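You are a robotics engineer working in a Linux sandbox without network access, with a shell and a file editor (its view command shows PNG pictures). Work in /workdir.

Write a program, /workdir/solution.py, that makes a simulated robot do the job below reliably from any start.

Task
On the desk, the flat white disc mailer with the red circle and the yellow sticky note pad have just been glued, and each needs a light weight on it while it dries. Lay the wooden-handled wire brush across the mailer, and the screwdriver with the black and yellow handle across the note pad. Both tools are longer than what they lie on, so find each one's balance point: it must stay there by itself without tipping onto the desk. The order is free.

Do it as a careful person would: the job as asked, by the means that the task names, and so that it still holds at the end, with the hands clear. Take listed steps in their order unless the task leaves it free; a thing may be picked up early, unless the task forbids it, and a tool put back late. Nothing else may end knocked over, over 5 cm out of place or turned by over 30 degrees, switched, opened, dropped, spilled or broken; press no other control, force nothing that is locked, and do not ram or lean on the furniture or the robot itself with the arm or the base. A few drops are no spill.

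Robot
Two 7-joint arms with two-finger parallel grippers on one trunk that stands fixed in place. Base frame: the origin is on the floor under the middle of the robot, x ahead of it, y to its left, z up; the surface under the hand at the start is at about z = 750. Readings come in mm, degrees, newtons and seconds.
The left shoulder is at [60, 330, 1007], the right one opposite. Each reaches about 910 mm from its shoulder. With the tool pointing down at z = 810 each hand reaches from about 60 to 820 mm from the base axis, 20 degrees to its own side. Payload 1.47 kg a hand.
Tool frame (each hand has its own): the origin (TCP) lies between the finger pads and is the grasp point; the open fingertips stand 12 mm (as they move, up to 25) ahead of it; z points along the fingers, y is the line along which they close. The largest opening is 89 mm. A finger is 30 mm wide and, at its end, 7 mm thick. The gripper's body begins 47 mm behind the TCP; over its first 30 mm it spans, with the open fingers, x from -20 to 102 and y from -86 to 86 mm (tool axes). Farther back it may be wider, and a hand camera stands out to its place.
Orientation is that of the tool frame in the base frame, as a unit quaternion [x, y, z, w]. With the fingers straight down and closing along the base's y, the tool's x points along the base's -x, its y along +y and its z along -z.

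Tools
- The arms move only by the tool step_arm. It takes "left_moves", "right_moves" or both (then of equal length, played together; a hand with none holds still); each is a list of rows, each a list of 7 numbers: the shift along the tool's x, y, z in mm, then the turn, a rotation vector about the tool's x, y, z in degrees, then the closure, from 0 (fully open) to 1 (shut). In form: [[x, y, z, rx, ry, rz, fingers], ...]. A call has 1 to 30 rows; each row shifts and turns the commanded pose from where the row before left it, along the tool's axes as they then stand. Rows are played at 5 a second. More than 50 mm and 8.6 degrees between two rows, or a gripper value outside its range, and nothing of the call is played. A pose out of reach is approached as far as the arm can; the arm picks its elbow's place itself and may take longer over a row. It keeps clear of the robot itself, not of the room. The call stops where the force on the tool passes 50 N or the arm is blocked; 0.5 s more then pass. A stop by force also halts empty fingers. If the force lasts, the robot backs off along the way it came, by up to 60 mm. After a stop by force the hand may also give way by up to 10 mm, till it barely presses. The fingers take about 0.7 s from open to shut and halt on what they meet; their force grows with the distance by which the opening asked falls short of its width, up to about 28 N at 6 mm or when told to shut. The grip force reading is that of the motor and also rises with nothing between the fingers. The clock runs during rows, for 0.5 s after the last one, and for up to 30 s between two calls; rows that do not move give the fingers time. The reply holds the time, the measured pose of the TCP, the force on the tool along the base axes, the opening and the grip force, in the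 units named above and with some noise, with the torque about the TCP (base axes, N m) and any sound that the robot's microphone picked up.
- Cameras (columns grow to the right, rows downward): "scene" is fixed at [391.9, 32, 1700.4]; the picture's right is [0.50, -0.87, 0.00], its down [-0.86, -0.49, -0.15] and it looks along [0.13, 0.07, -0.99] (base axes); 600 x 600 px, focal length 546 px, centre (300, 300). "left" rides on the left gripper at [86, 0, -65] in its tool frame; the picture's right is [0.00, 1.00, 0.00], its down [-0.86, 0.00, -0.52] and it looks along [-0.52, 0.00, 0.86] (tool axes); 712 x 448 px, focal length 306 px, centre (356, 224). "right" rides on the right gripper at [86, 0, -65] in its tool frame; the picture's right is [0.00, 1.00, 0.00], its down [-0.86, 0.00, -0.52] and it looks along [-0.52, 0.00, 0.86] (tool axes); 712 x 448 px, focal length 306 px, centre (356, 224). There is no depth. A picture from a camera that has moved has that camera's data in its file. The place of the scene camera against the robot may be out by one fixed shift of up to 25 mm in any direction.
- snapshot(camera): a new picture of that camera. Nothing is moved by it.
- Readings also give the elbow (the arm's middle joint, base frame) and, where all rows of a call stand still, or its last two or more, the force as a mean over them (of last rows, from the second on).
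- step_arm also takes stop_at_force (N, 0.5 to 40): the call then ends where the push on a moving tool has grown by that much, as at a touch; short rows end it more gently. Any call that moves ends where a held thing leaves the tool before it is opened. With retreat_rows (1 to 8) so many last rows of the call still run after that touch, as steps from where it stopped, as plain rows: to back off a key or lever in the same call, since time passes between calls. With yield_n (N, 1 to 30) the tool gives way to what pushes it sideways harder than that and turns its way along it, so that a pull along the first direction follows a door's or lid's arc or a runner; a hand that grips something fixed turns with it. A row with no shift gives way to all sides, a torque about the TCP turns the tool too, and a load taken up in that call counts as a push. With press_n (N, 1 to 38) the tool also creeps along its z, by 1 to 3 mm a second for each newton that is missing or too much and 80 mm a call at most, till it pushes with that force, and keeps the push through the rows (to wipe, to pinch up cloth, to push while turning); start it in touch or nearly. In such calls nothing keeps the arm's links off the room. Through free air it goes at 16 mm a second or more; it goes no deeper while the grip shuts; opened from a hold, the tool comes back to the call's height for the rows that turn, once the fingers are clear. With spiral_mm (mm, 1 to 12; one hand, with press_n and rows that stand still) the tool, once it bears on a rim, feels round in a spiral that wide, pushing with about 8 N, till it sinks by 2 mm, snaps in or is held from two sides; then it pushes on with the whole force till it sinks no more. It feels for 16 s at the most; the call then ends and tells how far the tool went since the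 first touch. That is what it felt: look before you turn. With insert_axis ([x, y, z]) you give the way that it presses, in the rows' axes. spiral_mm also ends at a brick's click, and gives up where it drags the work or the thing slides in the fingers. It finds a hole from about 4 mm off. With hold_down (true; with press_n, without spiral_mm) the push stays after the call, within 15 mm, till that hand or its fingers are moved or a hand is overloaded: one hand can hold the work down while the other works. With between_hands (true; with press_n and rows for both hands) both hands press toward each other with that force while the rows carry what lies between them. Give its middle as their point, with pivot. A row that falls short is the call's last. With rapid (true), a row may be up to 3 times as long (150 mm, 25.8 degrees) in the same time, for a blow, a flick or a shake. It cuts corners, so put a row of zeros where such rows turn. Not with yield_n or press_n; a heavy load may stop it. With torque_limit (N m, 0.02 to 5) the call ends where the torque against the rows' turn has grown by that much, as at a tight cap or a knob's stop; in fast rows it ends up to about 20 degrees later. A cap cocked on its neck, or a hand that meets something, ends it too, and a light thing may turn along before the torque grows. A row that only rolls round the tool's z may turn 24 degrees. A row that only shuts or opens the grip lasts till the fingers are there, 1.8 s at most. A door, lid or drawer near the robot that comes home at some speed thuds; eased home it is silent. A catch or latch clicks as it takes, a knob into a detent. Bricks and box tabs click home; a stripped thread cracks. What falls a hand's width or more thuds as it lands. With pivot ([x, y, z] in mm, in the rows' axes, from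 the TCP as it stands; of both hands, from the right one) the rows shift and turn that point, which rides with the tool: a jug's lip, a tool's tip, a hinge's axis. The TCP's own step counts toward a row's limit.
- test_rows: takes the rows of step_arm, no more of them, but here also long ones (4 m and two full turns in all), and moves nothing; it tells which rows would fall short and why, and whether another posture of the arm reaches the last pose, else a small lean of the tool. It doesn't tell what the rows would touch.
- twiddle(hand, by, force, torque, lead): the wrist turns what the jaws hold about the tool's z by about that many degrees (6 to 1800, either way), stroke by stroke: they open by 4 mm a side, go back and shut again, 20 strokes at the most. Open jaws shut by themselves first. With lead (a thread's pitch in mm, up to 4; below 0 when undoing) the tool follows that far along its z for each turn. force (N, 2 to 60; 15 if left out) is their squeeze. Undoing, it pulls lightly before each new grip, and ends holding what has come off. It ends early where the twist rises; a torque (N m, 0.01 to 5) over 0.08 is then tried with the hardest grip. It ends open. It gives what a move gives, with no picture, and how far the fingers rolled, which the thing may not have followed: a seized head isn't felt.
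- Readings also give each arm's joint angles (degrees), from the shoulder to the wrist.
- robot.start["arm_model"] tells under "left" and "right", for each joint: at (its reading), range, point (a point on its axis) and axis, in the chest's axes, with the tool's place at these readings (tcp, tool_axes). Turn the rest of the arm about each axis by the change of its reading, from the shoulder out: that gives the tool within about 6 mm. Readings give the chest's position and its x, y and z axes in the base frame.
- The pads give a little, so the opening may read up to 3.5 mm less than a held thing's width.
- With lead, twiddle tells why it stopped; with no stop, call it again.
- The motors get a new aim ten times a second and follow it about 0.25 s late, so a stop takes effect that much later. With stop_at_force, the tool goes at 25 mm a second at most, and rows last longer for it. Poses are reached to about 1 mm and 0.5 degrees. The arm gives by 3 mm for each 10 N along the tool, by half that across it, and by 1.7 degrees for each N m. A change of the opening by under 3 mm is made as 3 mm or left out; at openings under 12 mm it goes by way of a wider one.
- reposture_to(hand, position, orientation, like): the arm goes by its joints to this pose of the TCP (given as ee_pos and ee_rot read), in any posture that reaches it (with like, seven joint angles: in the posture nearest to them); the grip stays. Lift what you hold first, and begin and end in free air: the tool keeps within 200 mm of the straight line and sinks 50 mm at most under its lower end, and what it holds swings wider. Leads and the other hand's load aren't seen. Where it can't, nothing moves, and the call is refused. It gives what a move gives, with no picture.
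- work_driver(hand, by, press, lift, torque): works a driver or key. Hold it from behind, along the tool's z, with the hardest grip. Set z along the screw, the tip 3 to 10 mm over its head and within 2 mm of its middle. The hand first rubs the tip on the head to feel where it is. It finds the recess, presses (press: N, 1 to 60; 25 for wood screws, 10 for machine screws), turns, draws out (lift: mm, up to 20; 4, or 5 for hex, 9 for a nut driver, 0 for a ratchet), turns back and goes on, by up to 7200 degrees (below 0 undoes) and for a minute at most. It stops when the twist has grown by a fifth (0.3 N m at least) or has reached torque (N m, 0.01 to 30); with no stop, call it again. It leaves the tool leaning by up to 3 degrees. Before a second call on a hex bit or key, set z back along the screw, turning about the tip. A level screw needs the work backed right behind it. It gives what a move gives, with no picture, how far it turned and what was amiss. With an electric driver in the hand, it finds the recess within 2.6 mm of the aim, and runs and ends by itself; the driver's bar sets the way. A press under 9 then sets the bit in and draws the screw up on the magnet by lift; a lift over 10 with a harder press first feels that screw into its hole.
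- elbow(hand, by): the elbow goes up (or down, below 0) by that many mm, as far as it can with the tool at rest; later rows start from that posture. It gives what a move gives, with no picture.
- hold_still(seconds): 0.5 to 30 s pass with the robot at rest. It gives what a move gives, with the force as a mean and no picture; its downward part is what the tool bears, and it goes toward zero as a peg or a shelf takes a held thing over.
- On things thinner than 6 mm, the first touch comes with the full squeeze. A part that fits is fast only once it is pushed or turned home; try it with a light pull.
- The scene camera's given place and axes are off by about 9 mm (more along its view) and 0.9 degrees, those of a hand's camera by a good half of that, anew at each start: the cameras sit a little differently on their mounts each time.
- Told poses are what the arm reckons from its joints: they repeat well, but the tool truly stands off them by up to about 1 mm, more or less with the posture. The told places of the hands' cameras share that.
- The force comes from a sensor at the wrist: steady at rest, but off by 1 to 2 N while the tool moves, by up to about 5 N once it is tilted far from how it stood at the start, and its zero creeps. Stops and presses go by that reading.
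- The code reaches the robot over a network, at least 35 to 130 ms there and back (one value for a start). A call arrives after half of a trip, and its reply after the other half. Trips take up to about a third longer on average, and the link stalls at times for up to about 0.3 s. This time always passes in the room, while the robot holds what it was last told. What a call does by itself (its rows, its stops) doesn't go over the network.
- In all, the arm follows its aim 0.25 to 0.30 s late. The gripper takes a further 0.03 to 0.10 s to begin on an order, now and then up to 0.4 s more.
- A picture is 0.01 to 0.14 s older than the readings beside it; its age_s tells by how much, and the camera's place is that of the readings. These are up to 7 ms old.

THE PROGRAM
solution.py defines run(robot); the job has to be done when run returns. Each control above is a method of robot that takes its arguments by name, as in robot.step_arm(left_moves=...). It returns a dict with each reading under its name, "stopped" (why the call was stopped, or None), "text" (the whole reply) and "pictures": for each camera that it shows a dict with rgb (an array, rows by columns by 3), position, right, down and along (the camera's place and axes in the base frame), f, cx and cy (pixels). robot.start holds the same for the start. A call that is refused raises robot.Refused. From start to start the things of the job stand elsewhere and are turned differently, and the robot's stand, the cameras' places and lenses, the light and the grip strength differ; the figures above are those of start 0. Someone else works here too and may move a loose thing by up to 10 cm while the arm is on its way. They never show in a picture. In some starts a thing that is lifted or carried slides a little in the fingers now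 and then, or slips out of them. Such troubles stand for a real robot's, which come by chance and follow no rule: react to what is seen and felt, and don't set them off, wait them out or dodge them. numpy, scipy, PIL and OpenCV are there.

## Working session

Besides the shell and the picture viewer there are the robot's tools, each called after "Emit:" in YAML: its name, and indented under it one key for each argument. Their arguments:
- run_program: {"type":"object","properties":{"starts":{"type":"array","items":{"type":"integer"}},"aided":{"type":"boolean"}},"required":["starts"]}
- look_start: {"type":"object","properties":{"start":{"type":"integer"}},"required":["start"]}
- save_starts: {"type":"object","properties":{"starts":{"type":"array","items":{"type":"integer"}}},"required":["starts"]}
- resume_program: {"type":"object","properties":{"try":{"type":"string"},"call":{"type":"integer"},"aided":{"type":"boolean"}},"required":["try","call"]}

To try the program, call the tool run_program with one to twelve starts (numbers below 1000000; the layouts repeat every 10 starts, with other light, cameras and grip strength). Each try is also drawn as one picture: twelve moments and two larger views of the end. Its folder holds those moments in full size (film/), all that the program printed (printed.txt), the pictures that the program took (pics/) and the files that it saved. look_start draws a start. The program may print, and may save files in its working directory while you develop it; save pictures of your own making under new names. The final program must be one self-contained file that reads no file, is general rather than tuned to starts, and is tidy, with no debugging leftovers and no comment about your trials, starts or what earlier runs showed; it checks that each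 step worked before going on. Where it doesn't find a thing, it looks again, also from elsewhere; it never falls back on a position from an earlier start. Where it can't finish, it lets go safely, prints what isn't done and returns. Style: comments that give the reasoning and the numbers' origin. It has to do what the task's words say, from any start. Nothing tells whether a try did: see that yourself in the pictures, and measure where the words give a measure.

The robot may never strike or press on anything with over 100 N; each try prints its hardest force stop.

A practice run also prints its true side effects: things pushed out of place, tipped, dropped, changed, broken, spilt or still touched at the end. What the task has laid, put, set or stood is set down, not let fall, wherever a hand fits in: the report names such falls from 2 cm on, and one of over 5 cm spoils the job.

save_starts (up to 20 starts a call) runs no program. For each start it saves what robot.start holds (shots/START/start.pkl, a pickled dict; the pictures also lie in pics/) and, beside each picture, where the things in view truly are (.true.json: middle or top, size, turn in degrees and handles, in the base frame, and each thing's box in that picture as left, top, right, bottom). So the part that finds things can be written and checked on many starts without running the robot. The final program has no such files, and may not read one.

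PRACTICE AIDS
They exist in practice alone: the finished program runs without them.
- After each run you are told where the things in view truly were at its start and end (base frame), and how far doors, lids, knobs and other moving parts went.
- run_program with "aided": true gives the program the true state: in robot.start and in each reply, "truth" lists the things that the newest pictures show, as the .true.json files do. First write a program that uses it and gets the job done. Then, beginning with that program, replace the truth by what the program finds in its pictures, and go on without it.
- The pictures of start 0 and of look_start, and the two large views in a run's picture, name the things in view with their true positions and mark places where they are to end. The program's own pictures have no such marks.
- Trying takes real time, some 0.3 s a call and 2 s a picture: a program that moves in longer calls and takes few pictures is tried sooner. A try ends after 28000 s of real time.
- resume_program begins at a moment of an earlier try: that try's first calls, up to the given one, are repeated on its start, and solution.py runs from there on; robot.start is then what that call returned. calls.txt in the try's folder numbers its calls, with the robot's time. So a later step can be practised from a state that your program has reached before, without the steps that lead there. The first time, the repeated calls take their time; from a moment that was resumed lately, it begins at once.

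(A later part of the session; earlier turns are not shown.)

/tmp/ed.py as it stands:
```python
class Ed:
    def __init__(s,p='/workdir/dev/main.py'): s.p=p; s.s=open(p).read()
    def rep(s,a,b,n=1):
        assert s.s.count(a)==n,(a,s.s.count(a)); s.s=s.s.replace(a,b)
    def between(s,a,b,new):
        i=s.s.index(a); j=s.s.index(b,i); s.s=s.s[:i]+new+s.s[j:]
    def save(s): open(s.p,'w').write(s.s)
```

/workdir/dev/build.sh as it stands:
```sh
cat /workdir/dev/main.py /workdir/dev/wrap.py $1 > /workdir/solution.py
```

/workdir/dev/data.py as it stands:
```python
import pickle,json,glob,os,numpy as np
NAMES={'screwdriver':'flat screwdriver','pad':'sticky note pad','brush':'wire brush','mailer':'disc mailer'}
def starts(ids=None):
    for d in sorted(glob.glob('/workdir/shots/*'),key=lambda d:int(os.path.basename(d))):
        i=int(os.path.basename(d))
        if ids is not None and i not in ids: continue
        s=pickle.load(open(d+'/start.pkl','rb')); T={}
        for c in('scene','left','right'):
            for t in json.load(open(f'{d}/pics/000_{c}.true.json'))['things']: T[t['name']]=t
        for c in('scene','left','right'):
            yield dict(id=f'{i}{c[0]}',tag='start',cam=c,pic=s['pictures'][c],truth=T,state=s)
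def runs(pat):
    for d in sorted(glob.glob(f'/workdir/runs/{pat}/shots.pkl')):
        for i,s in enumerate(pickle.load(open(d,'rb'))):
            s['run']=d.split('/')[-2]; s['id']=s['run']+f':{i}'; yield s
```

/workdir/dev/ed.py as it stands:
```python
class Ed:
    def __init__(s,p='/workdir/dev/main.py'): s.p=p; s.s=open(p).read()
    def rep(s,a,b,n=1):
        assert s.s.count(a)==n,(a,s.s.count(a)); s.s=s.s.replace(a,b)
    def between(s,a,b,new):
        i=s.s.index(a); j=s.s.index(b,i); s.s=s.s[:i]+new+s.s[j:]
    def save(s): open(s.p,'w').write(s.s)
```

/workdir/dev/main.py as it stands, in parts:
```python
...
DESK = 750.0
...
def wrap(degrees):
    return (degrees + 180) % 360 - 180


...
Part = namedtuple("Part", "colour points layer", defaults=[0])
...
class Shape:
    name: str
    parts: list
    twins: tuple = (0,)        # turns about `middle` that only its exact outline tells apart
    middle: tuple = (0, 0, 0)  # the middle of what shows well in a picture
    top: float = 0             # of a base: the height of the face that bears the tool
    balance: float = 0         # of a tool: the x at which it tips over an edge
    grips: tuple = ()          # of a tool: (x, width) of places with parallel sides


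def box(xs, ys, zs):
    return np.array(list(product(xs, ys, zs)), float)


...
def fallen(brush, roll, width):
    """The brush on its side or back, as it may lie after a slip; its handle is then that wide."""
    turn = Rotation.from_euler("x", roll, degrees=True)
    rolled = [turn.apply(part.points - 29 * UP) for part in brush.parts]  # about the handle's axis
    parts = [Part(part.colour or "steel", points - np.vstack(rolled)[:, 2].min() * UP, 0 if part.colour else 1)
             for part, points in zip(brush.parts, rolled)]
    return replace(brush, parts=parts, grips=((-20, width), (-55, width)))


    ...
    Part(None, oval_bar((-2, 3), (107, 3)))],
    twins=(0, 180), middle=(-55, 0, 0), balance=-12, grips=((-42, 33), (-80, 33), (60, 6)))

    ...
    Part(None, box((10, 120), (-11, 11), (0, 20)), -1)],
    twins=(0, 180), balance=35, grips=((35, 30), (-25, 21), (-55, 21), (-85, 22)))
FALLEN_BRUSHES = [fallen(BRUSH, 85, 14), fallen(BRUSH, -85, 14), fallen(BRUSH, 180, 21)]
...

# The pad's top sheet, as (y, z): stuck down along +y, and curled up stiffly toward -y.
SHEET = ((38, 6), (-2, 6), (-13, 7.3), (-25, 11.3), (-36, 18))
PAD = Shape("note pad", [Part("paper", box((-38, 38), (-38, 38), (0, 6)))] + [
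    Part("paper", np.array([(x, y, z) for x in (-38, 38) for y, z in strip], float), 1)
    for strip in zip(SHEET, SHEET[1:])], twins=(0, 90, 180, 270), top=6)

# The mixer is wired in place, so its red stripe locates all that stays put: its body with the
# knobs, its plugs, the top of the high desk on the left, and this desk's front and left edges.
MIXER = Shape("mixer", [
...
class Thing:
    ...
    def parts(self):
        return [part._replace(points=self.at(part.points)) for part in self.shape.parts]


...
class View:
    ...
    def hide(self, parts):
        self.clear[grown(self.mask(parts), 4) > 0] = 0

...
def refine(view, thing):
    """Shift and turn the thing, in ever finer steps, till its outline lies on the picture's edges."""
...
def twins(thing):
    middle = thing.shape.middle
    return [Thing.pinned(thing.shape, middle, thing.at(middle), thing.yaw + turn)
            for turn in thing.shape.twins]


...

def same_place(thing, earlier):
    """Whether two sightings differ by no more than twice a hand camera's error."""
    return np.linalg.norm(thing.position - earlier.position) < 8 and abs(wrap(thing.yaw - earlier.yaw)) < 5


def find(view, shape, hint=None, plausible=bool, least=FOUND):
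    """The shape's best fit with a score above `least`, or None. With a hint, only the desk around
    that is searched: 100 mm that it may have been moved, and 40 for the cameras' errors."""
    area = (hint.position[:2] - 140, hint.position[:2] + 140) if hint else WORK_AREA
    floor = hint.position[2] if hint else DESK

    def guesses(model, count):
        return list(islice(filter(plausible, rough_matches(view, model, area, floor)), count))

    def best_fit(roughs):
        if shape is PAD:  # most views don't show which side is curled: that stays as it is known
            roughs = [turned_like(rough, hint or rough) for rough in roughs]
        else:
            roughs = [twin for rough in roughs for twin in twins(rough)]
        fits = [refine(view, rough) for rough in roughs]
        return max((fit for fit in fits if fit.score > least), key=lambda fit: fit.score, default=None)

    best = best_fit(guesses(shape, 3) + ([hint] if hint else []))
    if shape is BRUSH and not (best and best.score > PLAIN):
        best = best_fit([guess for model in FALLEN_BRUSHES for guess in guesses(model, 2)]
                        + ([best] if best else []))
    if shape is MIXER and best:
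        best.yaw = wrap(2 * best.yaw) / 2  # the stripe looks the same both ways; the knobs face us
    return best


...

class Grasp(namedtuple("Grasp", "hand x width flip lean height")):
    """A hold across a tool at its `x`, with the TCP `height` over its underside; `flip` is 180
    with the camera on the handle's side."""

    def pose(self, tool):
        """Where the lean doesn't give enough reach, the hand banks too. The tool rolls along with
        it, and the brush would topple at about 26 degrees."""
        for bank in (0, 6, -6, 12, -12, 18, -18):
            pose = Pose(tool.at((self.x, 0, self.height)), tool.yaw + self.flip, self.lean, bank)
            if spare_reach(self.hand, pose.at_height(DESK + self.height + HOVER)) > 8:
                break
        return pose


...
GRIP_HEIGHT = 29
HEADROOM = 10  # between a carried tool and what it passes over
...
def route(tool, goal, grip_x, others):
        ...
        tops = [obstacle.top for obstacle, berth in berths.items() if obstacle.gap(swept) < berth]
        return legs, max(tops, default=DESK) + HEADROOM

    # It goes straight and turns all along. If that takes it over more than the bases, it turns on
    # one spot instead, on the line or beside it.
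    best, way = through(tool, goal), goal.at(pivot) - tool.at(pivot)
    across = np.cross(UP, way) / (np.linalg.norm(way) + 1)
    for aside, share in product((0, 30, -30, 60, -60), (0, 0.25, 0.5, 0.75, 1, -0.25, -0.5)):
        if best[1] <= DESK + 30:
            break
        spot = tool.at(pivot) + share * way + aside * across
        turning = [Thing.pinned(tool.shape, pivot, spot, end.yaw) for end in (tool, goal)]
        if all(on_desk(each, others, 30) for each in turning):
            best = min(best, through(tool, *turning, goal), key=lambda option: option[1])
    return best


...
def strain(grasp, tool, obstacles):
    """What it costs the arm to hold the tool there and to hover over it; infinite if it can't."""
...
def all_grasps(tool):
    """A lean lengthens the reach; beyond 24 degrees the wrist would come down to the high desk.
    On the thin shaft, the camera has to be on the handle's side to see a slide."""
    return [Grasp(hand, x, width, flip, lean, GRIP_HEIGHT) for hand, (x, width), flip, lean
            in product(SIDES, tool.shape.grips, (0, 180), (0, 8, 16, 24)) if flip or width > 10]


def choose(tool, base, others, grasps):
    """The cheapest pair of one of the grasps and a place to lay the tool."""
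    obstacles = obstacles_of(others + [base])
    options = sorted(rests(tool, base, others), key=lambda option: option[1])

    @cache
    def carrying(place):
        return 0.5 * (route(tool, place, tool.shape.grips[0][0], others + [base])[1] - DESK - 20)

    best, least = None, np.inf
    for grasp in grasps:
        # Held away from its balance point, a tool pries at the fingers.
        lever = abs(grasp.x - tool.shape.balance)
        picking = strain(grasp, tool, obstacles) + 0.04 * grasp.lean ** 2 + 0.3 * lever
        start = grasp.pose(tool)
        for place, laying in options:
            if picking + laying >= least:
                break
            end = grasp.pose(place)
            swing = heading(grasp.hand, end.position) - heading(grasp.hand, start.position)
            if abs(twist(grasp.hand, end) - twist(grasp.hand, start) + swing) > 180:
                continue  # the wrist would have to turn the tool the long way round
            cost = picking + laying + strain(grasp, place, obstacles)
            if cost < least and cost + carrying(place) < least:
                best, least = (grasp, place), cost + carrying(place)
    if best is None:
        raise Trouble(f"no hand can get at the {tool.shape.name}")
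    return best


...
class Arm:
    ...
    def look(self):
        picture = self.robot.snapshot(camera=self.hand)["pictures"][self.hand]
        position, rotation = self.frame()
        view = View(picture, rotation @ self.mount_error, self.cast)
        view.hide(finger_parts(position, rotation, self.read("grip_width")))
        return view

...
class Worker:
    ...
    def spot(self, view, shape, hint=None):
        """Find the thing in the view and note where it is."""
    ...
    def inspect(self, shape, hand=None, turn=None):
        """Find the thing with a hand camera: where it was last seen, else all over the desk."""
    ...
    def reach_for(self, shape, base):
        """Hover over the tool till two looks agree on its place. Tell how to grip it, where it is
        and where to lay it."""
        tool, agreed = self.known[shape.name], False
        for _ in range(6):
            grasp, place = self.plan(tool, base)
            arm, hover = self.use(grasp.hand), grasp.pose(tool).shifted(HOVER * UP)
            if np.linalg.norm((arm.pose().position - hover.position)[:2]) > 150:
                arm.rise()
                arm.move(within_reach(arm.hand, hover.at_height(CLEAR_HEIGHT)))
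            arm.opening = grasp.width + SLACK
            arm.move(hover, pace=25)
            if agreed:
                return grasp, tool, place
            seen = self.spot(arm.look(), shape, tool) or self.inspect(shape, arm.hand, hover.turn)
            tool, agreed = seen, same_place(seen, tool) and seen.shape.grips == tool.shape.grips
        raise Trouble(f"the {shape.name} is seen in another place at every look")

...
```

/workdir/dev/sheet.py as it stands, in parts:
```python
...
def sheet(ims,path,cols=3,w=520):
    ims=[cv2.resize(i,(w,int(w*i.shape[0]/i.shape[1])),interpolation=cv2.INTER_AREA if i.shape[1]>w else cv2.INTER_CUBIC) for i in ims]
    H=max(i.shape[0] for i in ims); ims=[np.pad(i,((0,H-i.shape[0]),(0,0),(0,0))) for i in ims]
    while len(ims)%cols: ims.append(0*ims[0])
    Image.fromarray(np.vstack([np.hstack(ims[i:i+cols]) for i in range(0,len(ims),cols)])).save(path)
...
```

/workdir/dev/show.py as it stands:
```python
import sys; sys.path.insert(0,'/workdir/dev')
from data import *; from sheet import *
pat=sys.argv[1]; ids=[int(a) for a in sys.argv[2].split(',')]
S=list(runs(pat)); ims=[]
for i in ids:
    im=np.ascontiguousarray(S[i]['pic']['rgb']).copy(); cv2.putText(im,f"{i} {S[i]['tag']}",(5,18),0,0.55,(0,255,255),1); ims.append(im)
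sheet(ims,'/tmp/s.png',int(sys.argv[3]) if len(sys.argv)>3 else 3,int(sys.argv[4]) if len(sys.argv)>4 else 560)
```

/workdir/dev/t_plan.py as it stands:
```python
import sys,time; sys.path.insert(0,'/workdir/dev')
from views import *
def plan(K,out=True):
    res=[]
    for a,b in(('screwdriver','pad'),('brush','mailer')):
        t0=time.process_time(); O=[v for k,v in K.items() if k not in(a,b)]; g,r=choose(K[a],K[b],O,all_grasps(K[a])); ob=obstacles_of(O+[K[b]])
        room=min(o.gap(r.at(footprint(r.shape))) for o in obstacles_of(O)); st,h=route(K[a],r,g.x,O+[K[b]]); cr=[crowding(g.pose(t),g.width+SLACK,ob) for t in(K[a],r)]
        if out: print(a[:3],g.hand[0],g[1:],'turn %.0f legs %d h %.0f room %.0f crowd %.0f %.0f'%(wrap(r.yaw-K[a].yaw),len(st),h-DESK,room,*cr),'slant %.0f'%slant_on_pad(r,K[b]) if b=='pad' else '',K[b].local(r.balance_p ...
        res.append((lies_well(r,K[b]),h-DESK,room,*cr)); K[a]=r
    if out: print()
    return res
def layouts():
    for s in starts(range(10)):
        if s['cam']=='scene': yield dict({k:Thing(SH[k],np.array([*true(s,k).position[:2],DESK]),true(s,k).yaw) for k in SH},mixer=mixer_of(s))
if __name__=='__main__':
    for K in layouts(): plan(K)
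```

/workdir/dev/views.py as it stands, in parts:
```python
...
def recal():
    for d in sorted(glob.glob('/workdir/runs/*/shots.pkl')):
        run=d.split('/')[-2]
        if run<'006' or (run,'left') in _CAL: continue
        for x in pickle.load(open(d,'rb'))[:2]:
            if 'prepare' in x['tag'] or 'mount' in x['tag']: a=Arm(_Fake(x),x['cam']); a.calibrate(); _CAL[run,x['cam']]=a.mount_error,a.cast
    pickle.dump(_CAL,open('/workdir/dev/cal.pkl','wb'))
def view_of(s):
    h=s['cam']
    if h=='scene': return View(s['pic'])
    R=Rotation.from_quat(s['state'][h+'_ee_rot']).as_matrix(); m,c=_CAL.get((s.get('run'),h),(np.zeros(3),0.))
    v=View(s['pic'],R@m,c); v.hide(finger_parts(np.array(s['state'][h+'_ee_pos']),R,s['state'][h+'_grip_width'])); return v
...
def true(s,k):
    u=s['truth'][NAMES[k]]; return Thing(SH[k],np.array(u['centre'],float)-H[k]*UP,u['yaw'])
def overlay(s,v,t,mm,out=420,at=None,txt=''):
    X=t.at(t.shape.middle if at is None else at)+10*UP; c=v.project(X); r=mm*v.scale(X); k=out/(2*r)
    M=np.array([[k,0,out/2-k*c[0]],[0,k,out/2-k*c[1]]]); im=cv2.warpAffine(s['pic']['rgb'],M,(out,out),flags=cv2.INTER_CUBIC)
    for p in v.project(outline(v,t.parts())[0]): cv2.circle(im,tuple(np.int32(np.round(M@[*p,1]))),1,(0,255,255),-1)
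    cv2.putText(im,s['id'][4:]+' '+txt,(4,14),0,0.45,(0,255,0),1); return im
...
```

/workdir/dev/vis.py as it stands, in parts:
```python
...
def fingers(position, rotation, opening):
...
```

Emit:
run_program:
  starts: [14,10,2,13]
  aided: true

```text
start 14: the program ran to its end; ended at 386 s after 235 calls; force stops 0; side effects: none; picture: runs/028_start14/film.png
truly, at the start (base frame, mm): flat screwdriver middle [442.0, 39.0, 765.0], turned -110.0 degrees; sticky note pad middle [488.0, -270.0, 753.0], turned 95.0 degrees; wire brush middle [775.0, 186.0, 770.0], turned 7.0 degrees; disc mailer middle [586.0, 41.0, 756.0], turned 177.0 degrees; audio mixer computer level knob middle [583.0, -244.0, 788.0], turned to 135.0 degrees (shut 0.0, open 270.0); audio mixer computer pan knob middle [608.0, -244.0, 791.0], turned to 135.0 degrees (shut 0.0, open 270.0); audio mixer computer bass knob middle [633.0, -244.0, 794.0], turned to 135.0 degrees (shut 0.0, open 270.0); audio mixer deck level knob middle [583.0, -206.0, 788.0], turned to 0.0 degrees (shut 0.0, open 270.0); audio mixer deck pan knob middle [608.0, -206.0, 791.0], turned to 135.0 degrees (shut 0.0, open 270.0); audio mixer main fader middle [609.0, -322.0, 792.0], slid to 30.0 (shut 0.0, open 60.0); audio mixer deck bass knob middle [633.0, -206.0, 794.0], turned to 135.0 degrees (shut 0.0, open 270.0); audio mixer computer treble knob middle [659.0, -244.0, 797.0], turned to 135.0 degrees (shut 0.0, open 270.0); audio mixer deck treble knob middle [659.0, -206.0, 797.0], turned to 135.0 degrees (shut 0.0, open 270.0); audio mixer guest level knob middle [583.0, -168.0, 788.0], turned to 0.0 degrees (shut 0.0, open 270.0); audio mixer guest pan knob middle [608.0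, -168.0, 791.0], turned to 135.0 degrees (shut 0.0, open 270.0); audio mixer computer gain knob middle [684.0, -244.0, 800.0], turned to 135.0 degrees (shut 0.0, open 270.0)
truly, at the end (base frame, mm): flat screwdriver middle [477.0, -287.0, 771.0], turned -80.0 degrees; sticky note pad middle [488.0, -270.0, 753.0], turned 95.0 degrees; wire brush middle [566.0, 12.0, 782.0], turned 60.0 degrees; disc mailer middle [586.0, 41.0, 756.0], turned 177.0 degrees
truly, parts that move: audio mixer computer level knob turns from 0 (shut) to 270 (open) degrees: 135 at the start, 135 to 135 on the way, 135 at the end; audio mixer computer pan knob turns from 0 (shut) to 270 (open) degrees: 135 at the start, 135 to 135 on the way, 135 at the end; audio mixer computer bass knob turns from 0 (shut) to 270 (open) degrees: 135 at the start, 135 to 135 on the way, 135 at the end; audio mixer deck level knob turns from 0 (shut) to 270 (open) degrees: 0 at the start, 0 to 0 on the way, 0 at the end; audio mixer deck pan knob turns from 0 (shut) to 270 (open) degrees: 135 at the start, 135 to 135 on the way, 135 at the end; audio mixer main fader slides from 0 (shut) to 60 (open) mm: 30 at the start, 30 to 30 on the way, 30 at the end; audio mixer deck bass knob turns from 0 (shut) to 270 (open) degrees: 135 at the start, 135 to 135 on the way, 135 at the end; audio mixer computer treble knob turns from 0 (shut) to 270 (open) degrees: 135 at the start, 135 to 135 on the way, 135 at the end
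MODE far
Setback: the wire brush is seen in another place at every look.
Setback: the wire brush is seen in another place at every look.
Setback: the wire brush is seen in another place at every look.
Setback: the wire brush is seen in another place at every look.
Setback: the wire brush is seen in another place at every look.
Done: the screwdriver across the note pad.
Done: the wire brush across the disc mailer.

start 10: the program ran to its end; ended at 367 s after 177 calls; force stops 0; side effects: none; picture: runs/028_start10/film.png
truly, at the start (base frame, mm): flat screwdriver middle [469.0, 165.0, 765.0], turned 92.0 degrees; sticky note pad middle [448.0, -13.0, 753.0], turned -44.0 degrees; wire brush middle [742.0, 184.0, 770.0], turned -10.0 degrees; disc mailer middle [712.0, 30.0, 756.0], turned 116.0 degrees; remote control power key middle [714.0, 423.0, 976.0], slid to -0.0 (shut 0.0, open 3.0); remote control input key middle [751.0, 416.0, 976.0], slid to -0.0 (shut 0.0, open 3.0); remote control louder key middle [785.0, 410.0, 976.0], slid to -0.0 (shut 0.0, open 3.0); remote control middle [785.0, 410.0, 963.0], turned 80.0 degrees; remote control quieter key middle [819.0, 404.0, 976.0], slid to -0.0 (shut 0.0, open 3.0); audio mixer mic level knob middle [583.0, -130.0, 788.0], turned to 0.0 degrees (shut 0.0, open 270.0); audio mixer guest level knob middle [583.0, -168.0, 788.0], turned to 0.0 degrees (shut 0.0, open 270.0); audio mixer deck level knob middle [583.0, -206.0, 788.0], turned to 0.0 degrees (shut 0.0, open 270.0); audio mixer mic pan knob middle [608.0, -130.0, 791.0], turned to 135.0 degrees (shut 0.0, open 270.0); audio mixer guest pan knob middle [608.0, -168.0, 791.0], turned to 135.0 degrees (shut 0.0, open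 270.0); audio mixer computer level knob middle [583.0, -244.0, 788.0], turned to 135.0 degrees (shut 0.0, open 270.0); audio mixer deck pan knob middle [608.0, -206.0, 791.0], turned to 135.0 degrees (shut 0.0, open 270.0)
truly, at the end (base frame, mm): flat screwdriver middle [445.0, 7.0, 771.0], turned 139.0 degrees; sticky note pad middle [448.0, -13.0, 753.0], turned -44.0 degrees; wire brush middle [677.0, 35.0, 782.0], turned -10.0 degrees; disc mailer middle [712.0, 30.0, 756.0], turned 116.0 degrees; remote control power key middle [714.0, 423.0, 976.0], slid to -0.0 (shut 0.0, open 3.0)
truly, parts that move: remote control power key slides from 0 (shut) to 3 (open) mm: -0 at the start, -0 to -0 on the way, -0 at the end; remote control input key slides from 0 (shut) to 3 (open) mm: -0 at the start, -0 to -0 on the way, -0 at the end; remote control louder key slides from 0 (shut) to 3 (open) mm: -0 at the start, -0 to -0 on the way, -0 at the end; remote control quieter key slides from 0 (shut) to 3 (open) mm: -0 at the start, -0 to -0 on the way, -0 at the end; audio mixer mic level knob turns from 0 (shut) to 270 (open) degrees: 0 at the start, 0 to 0 on the way, 0 at the end; audio mixer guest level knob turns from 0 (shut) to 270 (open) degrees: 0 at the start, 0 to 0 on the way, 0 at the end; audio mixer deck level knob turns from 0 (shut) to 270 (open) degrees: 0 at the start, 0 to 0 on the way, 0 at the end; audio mixer mic pan knob turns from 0 (shut) to 270 (open) degrees: 135 at the start, 135 to 135 on the way, 135 at the end
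MODE blind
Done: the screwdriver across the note pad.
Done: the wire brush across the disc mailer.

start 2: the program ran to its end; ended at 189 s after 129 calls; force stops 0; side effects: none; picture: runs/028_start2/film.png
truly, at the start (base frame, mm): flat screwdriver middle [483.0, 131.0, 765.0], turned -173.0 degrees; sticky note pad middle [469.0, -189.0, 753.0], turned -74.0 degrees; wire brush middle [803.0, 134.0, 770.0], turned -9.0 degrees; disc mailer middle [689.0, -41.0, 756.0], turned 108.0 degrees; audio mixer mic level knob middle [583.0, -180.0, 788.0], turned to 0.0 degrees (shut 0.0, open 270.0); audio mixer guest level knob middle [583.0, -218.0, 788.0], turned to 0.0 degrees (shut 0.0, open 270.0); audio mixer mic pan knob middle [608.0, -180.0, 791.0], turned to 135.0 degrees (shut 0.0, open 270.0); audio mixer deck level knob middle [583.0, -256.0, 788.0], turned to 0.0 degrees (shut 0.0, open 270.0); audio mixer guest pan knob middle [608.0, -218.0, 791.0], turned to 135.0 degrees (shut 0.0, open 270.0); audio mixer mic bass knob middle [633.0, -180.0, 794.0], turned to 135.0 degrees (shut 0.0, open 270.0); audio mixer deck pan knob middle [608.0, -256.0, 791.0], turned to 135.0 degrees (shut 0.0, open 270.0); audio mixer computer level knob middle [583.0, -294.0, 788.0], turned to 135.0 degrees (shut 0.0, open 270.0); audio mixer guest bass knob middle [633.0, -218.0, 794.0], turned to 135.0 degrees (shut 0.0, open 270.0); audio mixer deck bass knob middle [633.0, -256.0, 794.0], turned to 135.0 degrees (shut 0.0, open 270.0); audio mixer mic treble knob middle [659.0, -180.0, 797.0], turned to 135.0 degrees (shut 0.0, open 270.0); audio mixer computer pan knob middle [608.0, -294.0, 791.0], turned to 135.0 degrees (shut 0.0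, open 270.0)
truly, at the end (base frame, mm): flat screwdriver middle [473.0, -167.0, 771.0], turned 120.0 degrees; sticky note pad middle [469.0, -189.0, 753.0], turned -74.0 degrees; wire brush middle [659.0, -35.0, 782.0], turned -10.0 degrees; disc mailer middle [689.0, -41.0, 756.0], turned 108.0 degrees; audio mixer main fader middle [609.0, -372.0, 792.0], slid to 30.0 (shut 0.0, open 60.0); audio mixer computer level knob middle [583.0, -294.0, 788.0], turned to 135.0 degrees (shut 0.0, open 270.0)
truly, parts that move: audio mixer mic level knob turns from 0 (shut) to 270 (open) degrees: 0 at the start, 0 to 0 on the way, 0 at the end; audio mixer guest level knob turns from 0 (shut) to 270 (open) degrees: 0 at the start, 0 to 0 on the way, 0 at the end; audio mixer mic pan knob turns from 0 (shut) to 270 (open) degrees: 135 at the start, 135 to 135 on the way, 135 at the end; audio mixer deck level knob turns from 0 (shut) to 270 (open) degrees: 0 at the start, 0 to 0 on the way, 0 at the end; audio mixer guest pan knob turns from 0 (shut) to 270 (open) degrees: 135 at the start, 135 to 135 on the way, 135 at the end; audio mixer mic bass knob turns from 0 (shut) to 270 (open) degrees: 135 at the start, 135 to 135 on the way, 135 at the end; audio mixer deck pan knob turns from 0 (shut) to 270 (open) degrees: 135 at the start, 135 to 135 on the way, 135 at the end; audio mixer computer level knob turns from 0 (shut) to 270 (open) degrees: 135 at the start, 135 to 135 on the way, 135 at the end
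MODE butt
Done: the screwdriver across the note pad.
Done: the wire brush across the disc mailer.

start 13: the program ran to its end; ended at 271 s after 155 calls; force stops 0; side effects: none; picture: runs/028_start13/film.png
truly, at the start (base frame, mm): flat screwdriver middle [387.0, 106.0, 765.0], turned 91.0 degrees; sticky note pad middle [351.0, -159.0, 753.0], turned -34.0 degrees; wire brush middle [629.0, 202.0, 770.0], turned 11.0 degrees; disc mailer middle [521.0, 54.0, 756.0], turned -174.0 degrees; audio mixer mic level knob middle [483.0, -130.0, 788.0], turned to 0.0 degrees (shut 0.0, open 270.0); audio mixer mic pan knob middle [508.0, -130.0, 791.0], turned to 135.0 degrees (shut 0.0, open 270.0); audio mixer guest level knob middle [483.0, -168.0, 788.0], turned to 0.0 degrees (shut 0.0, open 270.0); audio mixer mic bass knob middle [533.0, -130.0, 794.0], turned to 135.0 degrees (shut 0.0, open 270.0); audio mixer guest pan knob middle [508.0, -168.0, 791.0], turned to 135.0 degrees (shut 0.0, open 270.0); audio mixer guest bass knob middle [533.0, -168.0, 794.0], turned to 135.0 degrees (shut 0.0, open 270.0); audio mixer mic treble knob middle [559.0, -130.0, 797.0], turned to 135.0 degrees (shut 0.0, open 270.0); audio mixer deck level knob middle [483.0, -206.0, 788.0], turned to 0.0 degrees (shut 0.0, open 270.0); audio mixer deck pan knob middle [508.0, -206.0, 791.0], turned to 135.0 degrees (shut 0.0, open 270.0); audio mixer guest treble knob middle [559.0, -168.0, 797.0], turned to 135.0 degrees (shut 0.0, open 270.0); audio mixer deck bass knob middle [533.0, -206.0, 794.0], turned to 135.0 degrees (shut 0.0, open 270.0); audio mixer mic gain knob middle [584.0, -130.0, 800.0], turned to 0.0 degrees (shut 0.0, open 270.0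)
truly, at the end (base frame, mm): flat screwdriver middle [340.0, -145.0, 768.0], turned 153.0 degrees; sticky note pad middle [352.0, -161.0, 753.0], turned -35.0 degrees; wire brush middle [489.0, 49.0, 782.0], turned 10.0 degrees; disc mailer middle [521.0, 54.0, 756.0], turned -174.0 degrees; remote control power key middle [614.0, 423.0, 976.0], slid to -0.0 (shut 0.0, open 3.0); remote control input key middle [651.0, 416.0, 976.0], slid to -0.0 (shut 0.0, open 3.0); audio mixer main fader middle [509.0, -322.0, 792.0], slid to 30.0 (shut 0.0, open 60.0); audio mixer computer level knob middle [483.0, -244.0, 788.0], turned to 135.0 degrees (shut 0.0, open 270.0); remote control louder key middle [685.0, 410.0, 976.0], slid to -0.0 (shut 0.0, open 3.0); audio mixer computer pan knob middle [508.0, -244.0, 791.0], turned to 135.0 degrees (shut 0.0, open 270.0); remote control middle [685.0, 410.0, 963.0], turned 80.0 degrees; audio mixer phones knob middle [579.0, -322.0, 799.0], turned to 0.0 degrees (shut 0.0, open 270.0); audio mixer deck level knob middle [483.0, -206.0, 788.0], turned to 0.0 degrees (shut 0.0, open 270.0); audio mixer computer bass knob middle [533.0, -244.0, 794.0], turned to 135.0 degrees (shut 0.0, open 270.0); audio mixer deck pan knob middle [508.0, -206.0, 791.0], turned to 135.0 degrees (shut 0.0, open 270.0); audio mixer phantom key middle [582.0, -287.0, 796.0], slid to -0.0 (shut 0.0, open 3.0)
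truly, parts that move: audio mixer mic level knob turns from 0 (shut) to 270 (open) degrees: 0 at the start, 0 to 0 on the way, 0 at the end; audio mixer mic pan knob turns from 0 (shut) to 270 (open) degrees: 135 at the start, 135 to 135 on the way, 135 at the end; audio mixer guest level knob turns from 0 (shut) to 270 (open) degrees: 0 at the start, 0 to 0 on the way, 0 at the end; audio mixer mic bass knob turns from 0 (shut) to 270 (open) degrees: 135 at the start, 135 to 135 on the way, 135 at the end; audio mixer guest pan knob turns from 0 (shut) to 270 (open) degrees: 135 at the start, 135 to 135 on the way, 135 at the end; audio mixer guest bass knob turns from 0 (shut) to 270 (open) degrees: 135 at the start, 135 to 135 on the way, 135 at the end; audio mixer mic treble knob turns from 0 (shut) to 270 (open) degrees: 135 at the start, 135 to 135 on the way, 135 at the end; audio mixer deck level knob turns from 0 (shut) to 270 (open) degrees: 0 at the start, 0 to 0 on the way, 0 at the end
MODE shaft
Setback: the screwdriver slid in the fingers.
Setback: the screwdriver is not seen to lie well.
Done: the screwdriver across the note pad.
Done: the wire brush across the disc mailer.
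```

```bash
cd /workdir; grep 'TRUTH flat' runs/028_start13/log.txt | tail -3 | cut -c1-150; python3 dev/carry.py '028*' | cut -c1-330; grep 'snap\|find wire\|choose\|TRUTH wire' runs/028_start14/log.txt | grep -v carry | awk '/set|touch/{next}1' | grep -A24 -m1 '815\.' | cut -c1-140
```

```text
# TRUTH flat screwdriver [331.0, -158.0, 796.0] 139.0 -> [331.0, -158.0, 777.0] 139.0 tilt 23  inhand [59.2 -0.7 10.3]
# TRUTH flat screwdriver [331.0, -158.0, 777.0] 139.0 -> [340.0, -145.0, 767.0] 153.0 tilt 100  inhand [ 57.7 -16.9  20.9]
# TRUTH flat screwdriver [340.0, -145.0, 767.0] 153.0 -> [340.0, -145.0, 768.0] 153.0 tilt 101  inhand [ 58.3 -16.8  69.7]
028_start10  <z16 t1>
  133.7 ('left', -42, 33, 180, 0, 29) w33.2 <z37 t2>........... <z22 t1> [bring touch z35 w32.8].
  296.9 ('left', 35, 30, 0, 8, 29) w29.5 <z42 t1>........ <z32 t0> [bring touch z41 w29.5].
028_start13 
  52.3 ('left', 60, 6, 180, 0, 29) w6.4 <z38 t0>. <z38 t4>. <z36 t8>.... 5/3 <z40 t8>. <z36 t8> 2/6 <z32 t12> 11/18 <z27 t11> [get_free touch z47 w6.1] <z20 t13> <z21 t22>
  143.5 ('left', 60, 6, 180, 0, 29) w6.4 <z43 t22> -2/2. 3/-2 <z46 t22>. <z27 t23> [bring touch z37 w6.4] -4/-4 <z17 t100>
  231.2 ('left', 35, 30, 0, 0, 29) w29.6 <z43 t0>.......... <z32 t0> [bring touch z40 w29.6].
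028_start14  <z43 t0>........... <z20 t0> [_take_bearings touch z28 w29.5]. <z15 t1>
  277.4 ('right', -42, 33, 180, 0, 29) w32.8 <z36 t2>............ <z21 t1> [bring touch z35 w32.8].
  344.7 ('left', 35, 30, 0, 16, 29) w29.5 <z42 t1>............ <z32 t0> [bring touch z41 w29.5] 4/3
028_start2  <z15 t22>
  64.9 ('right', -80, 33, 180, 0, 29) w33.6 <z43 t22>..................... <z21 t21> [bring touch z35 w33.1].
  148.9 ('left', -25, 21, 0, 16, 29) w20.7 <z41 t1>........ <z40 t5> 3/5 <z44 t5> 5/9 <z32 t1> [bring touch z42 w20.5] 2/7
# choose ('left', 35, 30, 0, 0, 29) -> [815.  85. 750.] 90 (0.1s)
  snap 23 left _take_bearings/go/reach_for/look
# find wire brush [798.3 198.1 750. ] -119.9 s=0.46 ERR [118.8   2.4] -179.9 tilt 0 (1.4s)
# choose ('left', 35, 30, 180, 16, 29) -> [815.  85. 750.] 90 (0.0s)
  snap 24 left _take_bearings/go/reach_for/look
# find wire brush [739.1  94.8 750. ] 60.2 s=0.40 ERR [-0.2  2. ] 0.2 tilt 0 (1.5s)
# choose ('left', 35, 30, 0, 0, 29) -> [815.  85. 750.] 90 (0.1s)
  snap 25 left _take_bearings/go/reach_for/look
# find wire brush [801.4 203.1 750. ] -119.9 s=0.44 ERR [124.7   2.3] -179.9 tilt 0 (1.3s)
# choose ('left', 35, 30, 180, 16, 29) -> [815.  85. 750.] 90 (0.0s)
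  snap 26 left _take_bearings/go/reach_for/look
# find wire brush [739.2  94.9 750. ] 60.1 s=0.39 ERR [-0.2  2. ] 0.1 tilt 0 (1.7s)
# choose ('left', 35, 30, 0, 0, 29) -> [815.  85. 750.] 90 (0.1s)
  snap 27 left _take_bearings/go/reach_for/look
# find wire brush [798.9 198.9 750. ] -119.9 s=0.45 ERR [119.8   2.3] -179.9 tilt 0 (1.6s)
# choose ('left', 35, 30, 180, 16, 29) -> [815.  85. 750.] 90 (0.1s)
  snap 28 left _take_bearings/go/reach_for/look
# find wire brush [739.3  94.7 750. ] 60.3 s=0.39 ERR [-0.3  1.8] 0.3 tilt 0 (1.7s)
  snap 29 left _take_bearings/go/inspect/look_down/look
  snap 30 left _take_bearings/go/inspect/look_down/look
# find wire brush [738.4  94.8 750. ] 60.1 s=0.63 ERR [-0.6  2.7] 0.1 tilt 0 (1.1s)
# choose ('left', 35, 30, 0, 0, 29) -> [815.  85. 750.] 90 (0.1s)
  snap 31 left _take_bearings/go/reach_for/look
# find wire brush [799.2 198.5 750. ] -120.1 s=0.45 ERR [119.6   1.9] 179.9 tilt 0 (1.3s)
# choose ('left', 35, 30, 180, 16, 29) -> [815.  85. 750.] 90 (0.0s)
```

```bash
cd /workdir; grep 'snap\|find note\|find_curl\|choose\|TRUTH sticky\|find screw\|lies_well' runs/028_start13/log.txt | grep -v '^    \|carry' | sed -n '20,62p' | cut -c1-130; python3 dev/show.py 028_start14 23,24,30 3 480; cp /tmp/s.png /tmp/s1.png
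```

```text
# choose ('left', 60, 6, 180, 0, 29) -> [ 343. -139.  756.] 151 slant 5 (0.0s)
  snap 9 left bring/look
  snap 20 scene survey/scene
# find screwdriver [ 345.5 -122.1  750. ] 148.3 s=0.42 ERR [ 2.3 -0.9] 0.3 tilt 22 (1.2s)
# find note pad [ 346.1 -155.7  750. ] 56.9 s=0.67 ERR [-6.7 -0.7] 91.9 tilt 0 (0.5s)
# choose ('left', 60, 6, 180, 0, 29) -> [ 338. -136.  756.] 152 slant 5 (0.0s)
  snap 21 left inspect/look_down/look
# find note pad [ 351.9 -159.1  750. ] -35.1 s=0.41 ERR [-0.  -0.1] -0.1 tilt 0 (0.6s)
  snap 22 left find_curl/look
# find note pad [ 352.  -158.4  750. ] -34.4 s=0.55 ERR [-0.4  0.5] 0.6 tilt 0 (0.7s)
  snap 23 left find_curl/look
# find note pad [ 350.6 -157.8  750. ] -35.5 s=0.42 ERR [-1.9  0.2] -0.5 tilt 0 (0.7s)
  snap 24 left find_curl/look
# find note pad [ 351.4 -159.9  750. ] -34.2 s=0.59 ERR [ 0. -1.] 0.8 tilt 0 (0.7s)
# find_curl note pad [ 351.2 -159.9  750. ] 144.9 s=0.54 ERR [-0.1 -1.2] 179.9 tilt 0 (4.2s)
  snap 25 left inspect/look_down/look
# find screwdriver [ 347.8 -124.4  756. ] 148.6 s=0.42 ERR [-0.8 -0.1] 0.6 tilt 22 (1.0s)
# lies_well False [ 11.3 -27.9   6. ] (0.0s)
# choose ('left', 60, 6, 180, 0, 29) -> [ 330. -159.  756.] 140 slant 5 (0.0s)
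  snap 26 left reach_for/look
# find screwdriver None (1.2s)
  snap 27 left reach_for/inspect/look_down/look
# find screwdriver [ 347.6 -124.5  756. ] 148.5 s=0.43 ERR [-0.8  0.1] 0.5 tilt 22 (1.1s)
# choose ('left', 60, 6, 180, 0, 29) -> [ 330. -159.  756.] 140 slant 5 (0.0s)
  snap 28 left bring/look
# find note pad None (0.7s)
  snap 33 left bring/look
  snap 34 left verify/look_down/look
# find screwdriver [ 339.5 -148.8  756. ] 157.5 s=0.36 ERR [-1.3  3.6] 4.5 tilt 101 (1.0s)
# find note pad [ 352.4 -159.9  750. ] 145.2 s=0.62 ERR [-0.2  1.1] -179.8 tilt 0 (0.7s)
# lies_well False [ 5.2 -4.3  6. ] (0.0s)
  snap 35 scene survey/scene
# find screwdriver [ 338.2 -145.8  750. ] 156.2 s=0.35 ERR [1.2 1.5] 3.2 tilt 101 (1.0s)
# find note pad [ 346.9 -157.1  750. ] 57.2 s=0.68 ERR [-6.4  0.3] 92.2 tilt 0 (0.6s)
# choose ('left', 60, 6, 180, 0, 29) -> [ 325. -157.  756.] 142 slant 5 (0.0s)
  snap 36 left inspect/look_down/look
# find note pad [ 352.6 -160.2  750. ] 145.3 s=0.47 ERR [0. 1.] -179.7 tilt 0 (0.6s)
  snap 37 left find_curl/look
# find note pad [ 352.  -160.4  750. ] 145.6 s=0.46 ERR [-0.4  0.5] -179.4 tilt 0 (0.7s)
  snap 38 left find_curl/look
# find note pad [ 345.4 -167.   750. ] 138.2 s=0.35 ERR [-1.9 -8.7] 173.2 tilt 0 (0.6s)
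# find_curl note pad [ 351.  -159.4  750. ] -34.4 s=0.51 ERR [-1.7  0.7] 0.6 tilt 0 (2.4s)
  snap 39 left inspect/look_down/look
```

View /tmp/s1.png

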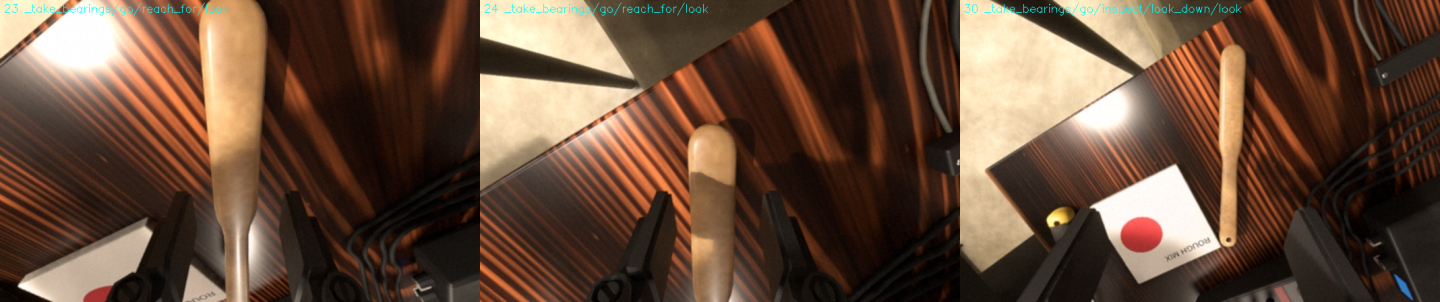

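```bash
cd /workdir; cat dev/t_curl.py; cat > /tmp/c.py <<'E'
import sys; sys.path.insert(0,'/workdir/dev')
from views import *
recal(); S=list(runs('028_start13')); ims=[]
for i in (6,22,23,24,37,38):
    s=S[i]; v=view_of(s); sd=true(s,'screwdriver'); v.hide(sd.parts()); p=true(s,'pad')
    fits=[refine(v,t) for t in twins(p)]; print(i,[round(f.score,2) for f in fits])
    if i in(22,23,24):
        for k in (0,2): ims.append(overlay(s,v,fits[k],60,out=330,txt=f'{k} {fits[k].score:.2f}'))
sheet(ims[::2]+ims[1::2],'/tmp/s.png',3,330)
E
python3 /tmp/c.py
```

```text
import sys; sys.path.insert(0,'/workdir/dev')
from views import *
R={}
for s in runs('0[01]*'):
    if 'find_curl' not in s['tag'] or not s['truth']: continue
    v=view_of(s); t=true(s,'pad'); t.position[2]=DESK; v.hide(true(s,'screwdriver').parts()); t=refine(v,t); sc=[refine(v,w).score for w in twins(t)]
    R.setdefault(s['run'][1:].replace('_start',':'),[]).append(round(100*(sc[0]-max(sc[1:]))))
print(' '.join(f'{k}{v[:4]}' for k,v in R.items()).replace(', ',','))
6 [0.61, 0.55, 0.43, 0.5]
22 [0.55, 0.54, 0.58, 0.5]
23 [0.47, 0.36, 0.52, 0.4]
24 [0.59, 0.51, 0.54, 0.54]
37 [0.56, 0.59, 0.43, 0.47]
38 [0.52, 0.36, 0.36, 0.29]
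```

View /tmp/s.png

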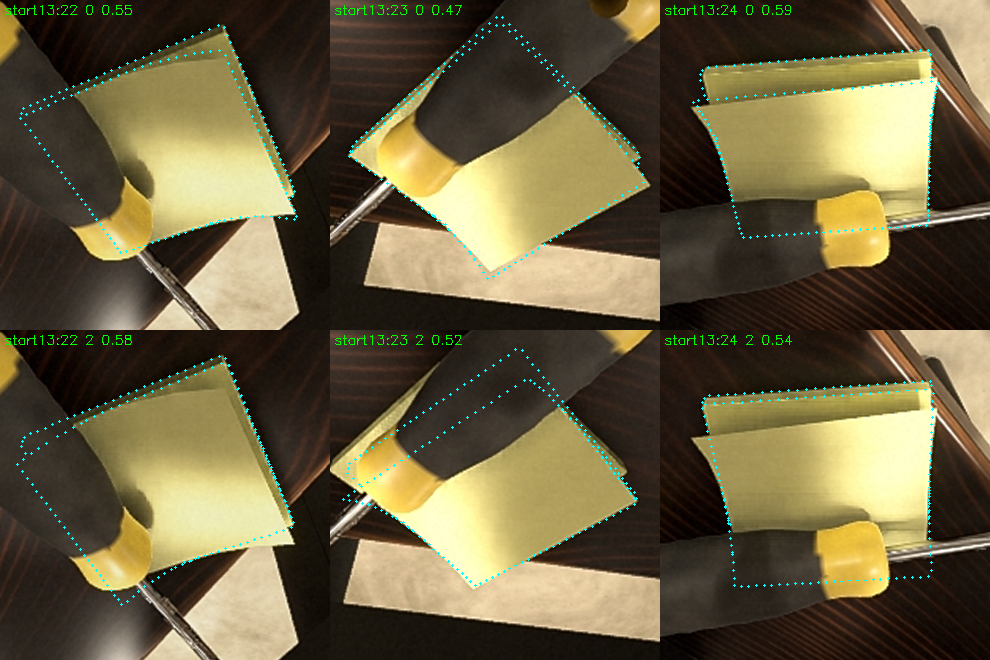

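```bash
cd /workdir; cat > dev/t_curlfit.py <<'E'
import sys; sys.path.insert(0,'/workdir/dev')
from views import *
from multiprocessing import Pool
cv2.setNumThreads(1)
V=[]; seen=set()
for s in runs('0[012]*'):
    if 'find_curl' not in s['tag'] or not s['truth'] or s['run']<'007': continue
    k=s['run'].split('start')[1]
    if (k,s['cam']) in seen and s['run']!='028_start13': continue
    seen.add((k,s['cam']))
    v=view_of(s); t=true(s,'pad'); t.position[2]=DESK; v.hide(true(s,'screwdriver').parts()); V.append((s['id'],v,refine(v,t)))
print(len(V))
def shape(p):
    # p: for x=-38 and +38: tip y, tip z, x; start y
    ya,za,yb,zb,y0,xa,xb=p
    rows=[[(-38,38,6),(38,38,6)]]+[[(-38+(xa+38)*u*u,y0+(ya-y0)*(u+0.12*u*(1-u)*0),6+(za-6)*u*u),(38+(xb-38)*u*u,y0+(yb-y0)*u,6+(zb-6)*u*u)] for u in (0,1/3,2/3,1)]
    return replace(PAD,parts=[PAD.parts[0]]+[Part('paper',np.array(a+b,float),1) for a,b in zip(rows,rows[1:])])
def one(a):
    i,p=a; _,v,t=V[i]; return refine(v,replace(t,shape=shape(p))).score
p=np.array([-36,18,-36,18,-2,-38,38.])
with Pool(2) as P:
    f=lambda p:np.array(P.map(one,[(i,p) for i in range(len(V))]))
    b0=f(p); b=b0.mean(); print(b)
    for step in (3,1.5,1):
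        for k in (1,3,0,2,4):
            for sg in (1,-1):
                ok=False
                while True:
                    q=p.copy(); q[k]+=sg*step*(3 if k==4 else 1); c=f(q).mean()
                    if c<=b: break
                    p,b,ok=q,c,True
                if ok: break
        print(step,p,round(b,3),flush=True)
    print(np.round(100*(f(p)-b0)).astype(int))
E
timeout 570 python3 dev/t_curlfit.py
```

```text
39
0.5488681899906066
3 [-36.  15. -36.  21.   7. -38.  38.] 0.593
1.5 [-36.   13.5 -36.   22.5   7.  -38.   38. ] 0.594
1 [-36.   14.5 -36.   21.5   7.  -38.   38. ] 0.596
[ 7  3  5  2  5  7  4  6  2  8  2  5  5  5  4  2  6  7  5  6  3  3  4  2
  7  3  6  4  7  2  6  4  5  3  4 10  7  2  8]
```

```bash
cd /workdir; cat > /tmp/e.py <<'E'
import sys; sys.path.insert(0,'/workdir/dev')
from ed import Ed
e=Ed()
e.between("# The pad's top sheet, as","\n# The mixer is wired",'''# The pad's top sheet, as (y, lift): stuck down along +y, and curled up stiffly toward -y, with its
# +x corner the higher one.
SHEET = ((38, 0), (7, 0), (-7, 1.3), (-19, 4.4), (-36, 12))
PAD = Shape("note pad", [Part("paper", box((-38, 38), (-38, 38), (0, 6)))] + [
    Part("paper", np.array([(x, y, 6 + lift * (1 + x / 130)) for x in (-38, 38) for y, lift in strip]), 1)
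    for strip in zip(SHEET, SHEET[1:])], twins=(0, 90, 180, 270), top=6)
''')
e.rep("    grips: tuple = ()          # of a tool: (x, width) of places with parallel sides\n",
      "    grips: tuple = ()          # of a tool: (x, width, cost) of places with parallel sides; the\n"
      "                               # cost grows as its weight pries more at the fingers there\n")
e.rep("grips=((-20, width), (-55, width))","grips=((-20, width, 0), (-55, width, 10))")
e.rep("grips=((-42, 33), (-80, 33), (60, 6))","grips=((-42, 33, 0), (-80, 33, 45), (60, 6, 55))")
e.rep("grips=((35, 30), (-25, 21), (-55, 21), (-85, 22))","grips=((35, 30, 0), (-25, 21, 18), (-55, 21, 27), (-85, 22, 36))")
e.rep('"hand x width flip lean height"','"hand x width cost flip lean height"')
e.rep('''    return [Grasp(hand, x, width, flip, lean, GRIP_HEIGHT) for hand, (x, width), flip, lean
''','''    return [Grasp(hand, x, width, cost, flip, lean, GRIP_HEIGHT) for hand, (x, width, cost), flip, lean
''')
e.rep('''        # Held away from its balance point, a tool pries at the fingers.
        lever = abs(grasp.x - tool.shape.balance)
        picking = strain(grasp, tool, obstacles) + 0.04 * grasp.lean ** 2 + 0.3 * lever
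''','''        picking = grasp.cost + 0.04 * grasp.lean ** 2 + strain(grasp, tool, obstacles)
''')
e.rep("        if best[1] <= DESK + 30:\n","        if best[1] <= DESK + 22 + HEADROOM:\n")
e.between('def same_place(','def find(','''def same_place(thing, earlier, within=8):
    """Whether two sightings agree, by default to twice a hand camera's error. A degree counts as
    1.6 mm, about as at a tool's end."""
    return max(np.linalg.norm(thing.position - earlier.position), 1.6 * abs(wrap(thing.yaw - earlier.yaw))) < within


''')
e.rep('''            seen = self.spot(arm.look(), shape, tool) or self.inspect(shape, arm.hand, hover.turn)
''','''            seen = find(arm.look(), shape, tool, self.plausible)
            if not (seen and same_place(seen, tool, 25)):  # from so close, a part may pass for another
                seen = self.inspect(shape, arm.hand, hover.turn)
''')
e.save()
E
python3 /tmp/e.py; sed -i "s/runs('0\[01\]\*')/runs('0[012]*')/; s/v\[:4\]/v[:6]/" dev/t_curl.py; python3 dev/t_curl.py; python3 dev/t_plan.py
```

```text
06:0[16] 06:1[15] 07:2[19] 07:3[9,23] 07:4[15] 07:5[18] 07:6[25,19] 07:7[26] 07:8[11] 07:9[20] 09:11[14,13] 09:12[24] 09:13[9,23,9] 09:14[11] 09:15[19,17] 09:16[26] 09:19[12] 09:20[18] 10:12[24] 10:13[9,9,9] 10:15[18] 10:2[25] 10:20[17,19] 10:4[15,15] 11:13[9,23,9] 11:15[19] 11:17[25] 11:18[11] 11:21[13] 11:26[25] 11:29[11] 11:32[24] 14:1[15,13] 14:3[9,23,26] 14:5[18,17] 14:7[27,18] 14:8[11,11] 14:9[10,23,11,11,11,21] 21:9[10] 23:0[21,15] 24:2[25,25] 24:4[16] 24:6[24,22,22,21,23,23] 24:8[10] 25:6[23] 26:6[24,24] 27:0[20] 27:13[9] 27:19[11] 27:6[24] 28:10[17] 28:13[10,4,7,12,2,25] 28:14[11] 28:2[25]
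scr l (-42, 33, 0, 180, 0, 29) turn 59 legs 1 h 22 room 52 crowd 0 0 slant 15 [-6. 13.] 0.1s | bru l (35, 30, 0, 0, 8, 29) turn 0 legs 1 h 22 room 71 crowd 0 0  [0. 0.] 0.1s | 
scr r (-42, 33, 0, 0, 0, 29) turn -23 legs 3 h 32 room 56 crowd 0 0 slant 15 [ 6. 13.] 0.7s | bru r (35, 30, 0, 180, 8, 29) turn 4 legs 1 h 22 room 60 crowd 0 0  [0. 0.] 0.1s | 
scr l (-42, 33, 0, 180, 0, 29) turn -66 legs 3 h 22 room 23 crowd 0 0 slant 15 [-6. 13.] 0.1s | bru l (-25, 21, 18, 0, 16, 29) turn -1 legs 1 h 22 room 89 crowd 0 0  [0. 0.] 0.1s | 
scr l (-42, 33, 0, 180, 0, 29) turn 70 legs 1 h 22 room 16 crowd 0 0 slant 15 [-6. 13.] 0.1s | bru l (35, 30, 0, 0, 0, 29) turn -1 legs 1 h 22 room 110 crowd 0 0  [0. 0.] 0.1s | 
scr l (-42, 33, 0, 0, 8, 29) turn 40 legs 1 h 22 room 43 crowd 0 0 slant 15 [-6. 13.] 0.1s | bru l (35, 30, 0, 0, 16, 29) turn 3 legs 1 h 22 room 116 crowd 0 0  [0. 0.] 0.1s | 
scr l (-42, 33, 0, 0, 0, 29) turn -7 legs 1 h 22 room 15 crowd 0 1 slant 5 [-6. 13.] 0.0s | bru l (35, 30, 0, 0, 0, 29) turn -14 legs 1 h 22 room 27 crowd 0 0  [0. 0.] 0.1s | 
scr r (-42, 33, 0, 0, 0, 29) turn -156 legs 3 h 22 room 22 crowd 0 0 slant 15 [ 6. 13.] 0.2s | bru l (35, 30, 0, 180, 0, 29) turn -1 legs 1 h 22 room 127 crowd 0 0  [0. 0.] 0.1s | 
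scr l (-42, 33, 0, 180, 0, 29) turn 38 legs 1 h 32 room 45 crowd 0 0 slant 15 [ 6. 13.] 0.2s | bru l (35, 30, 0, 0, 8, 29) turn -1 legs 1 h 22 room 98 crowd 0 0  [0. 0.] 0.1s | 
scr r (-42, 33, 0, 180, 0, 29) turn -60 legs 1 h 22 room 54 crowd 0 0 slant 15 [-6. 13.] 0.1s | bru l (35, 30, 0, 0, 0, 29) turn 0 legs 1 h 22 room 129 crowd 0 0  [0. 0.] 0.1s | 
scr r (-42, 33, 0, 0, 0, 29) turn -158 legs 3 h 22 room 17 crowd 0 0 slant 42 [ 4. 12.] 0.1s | bru l (35, 30, 0, 180, 0, 29) turn -1 legs 1 h 22 room 131 crowd 0 0  [0. 0.] 0.1s | 
```

```bash
cd /workdir; cp dev/main.py dev/main_v6.py; sh dev/build.sh dev/x_multi.py
```

```text
(no output)
```

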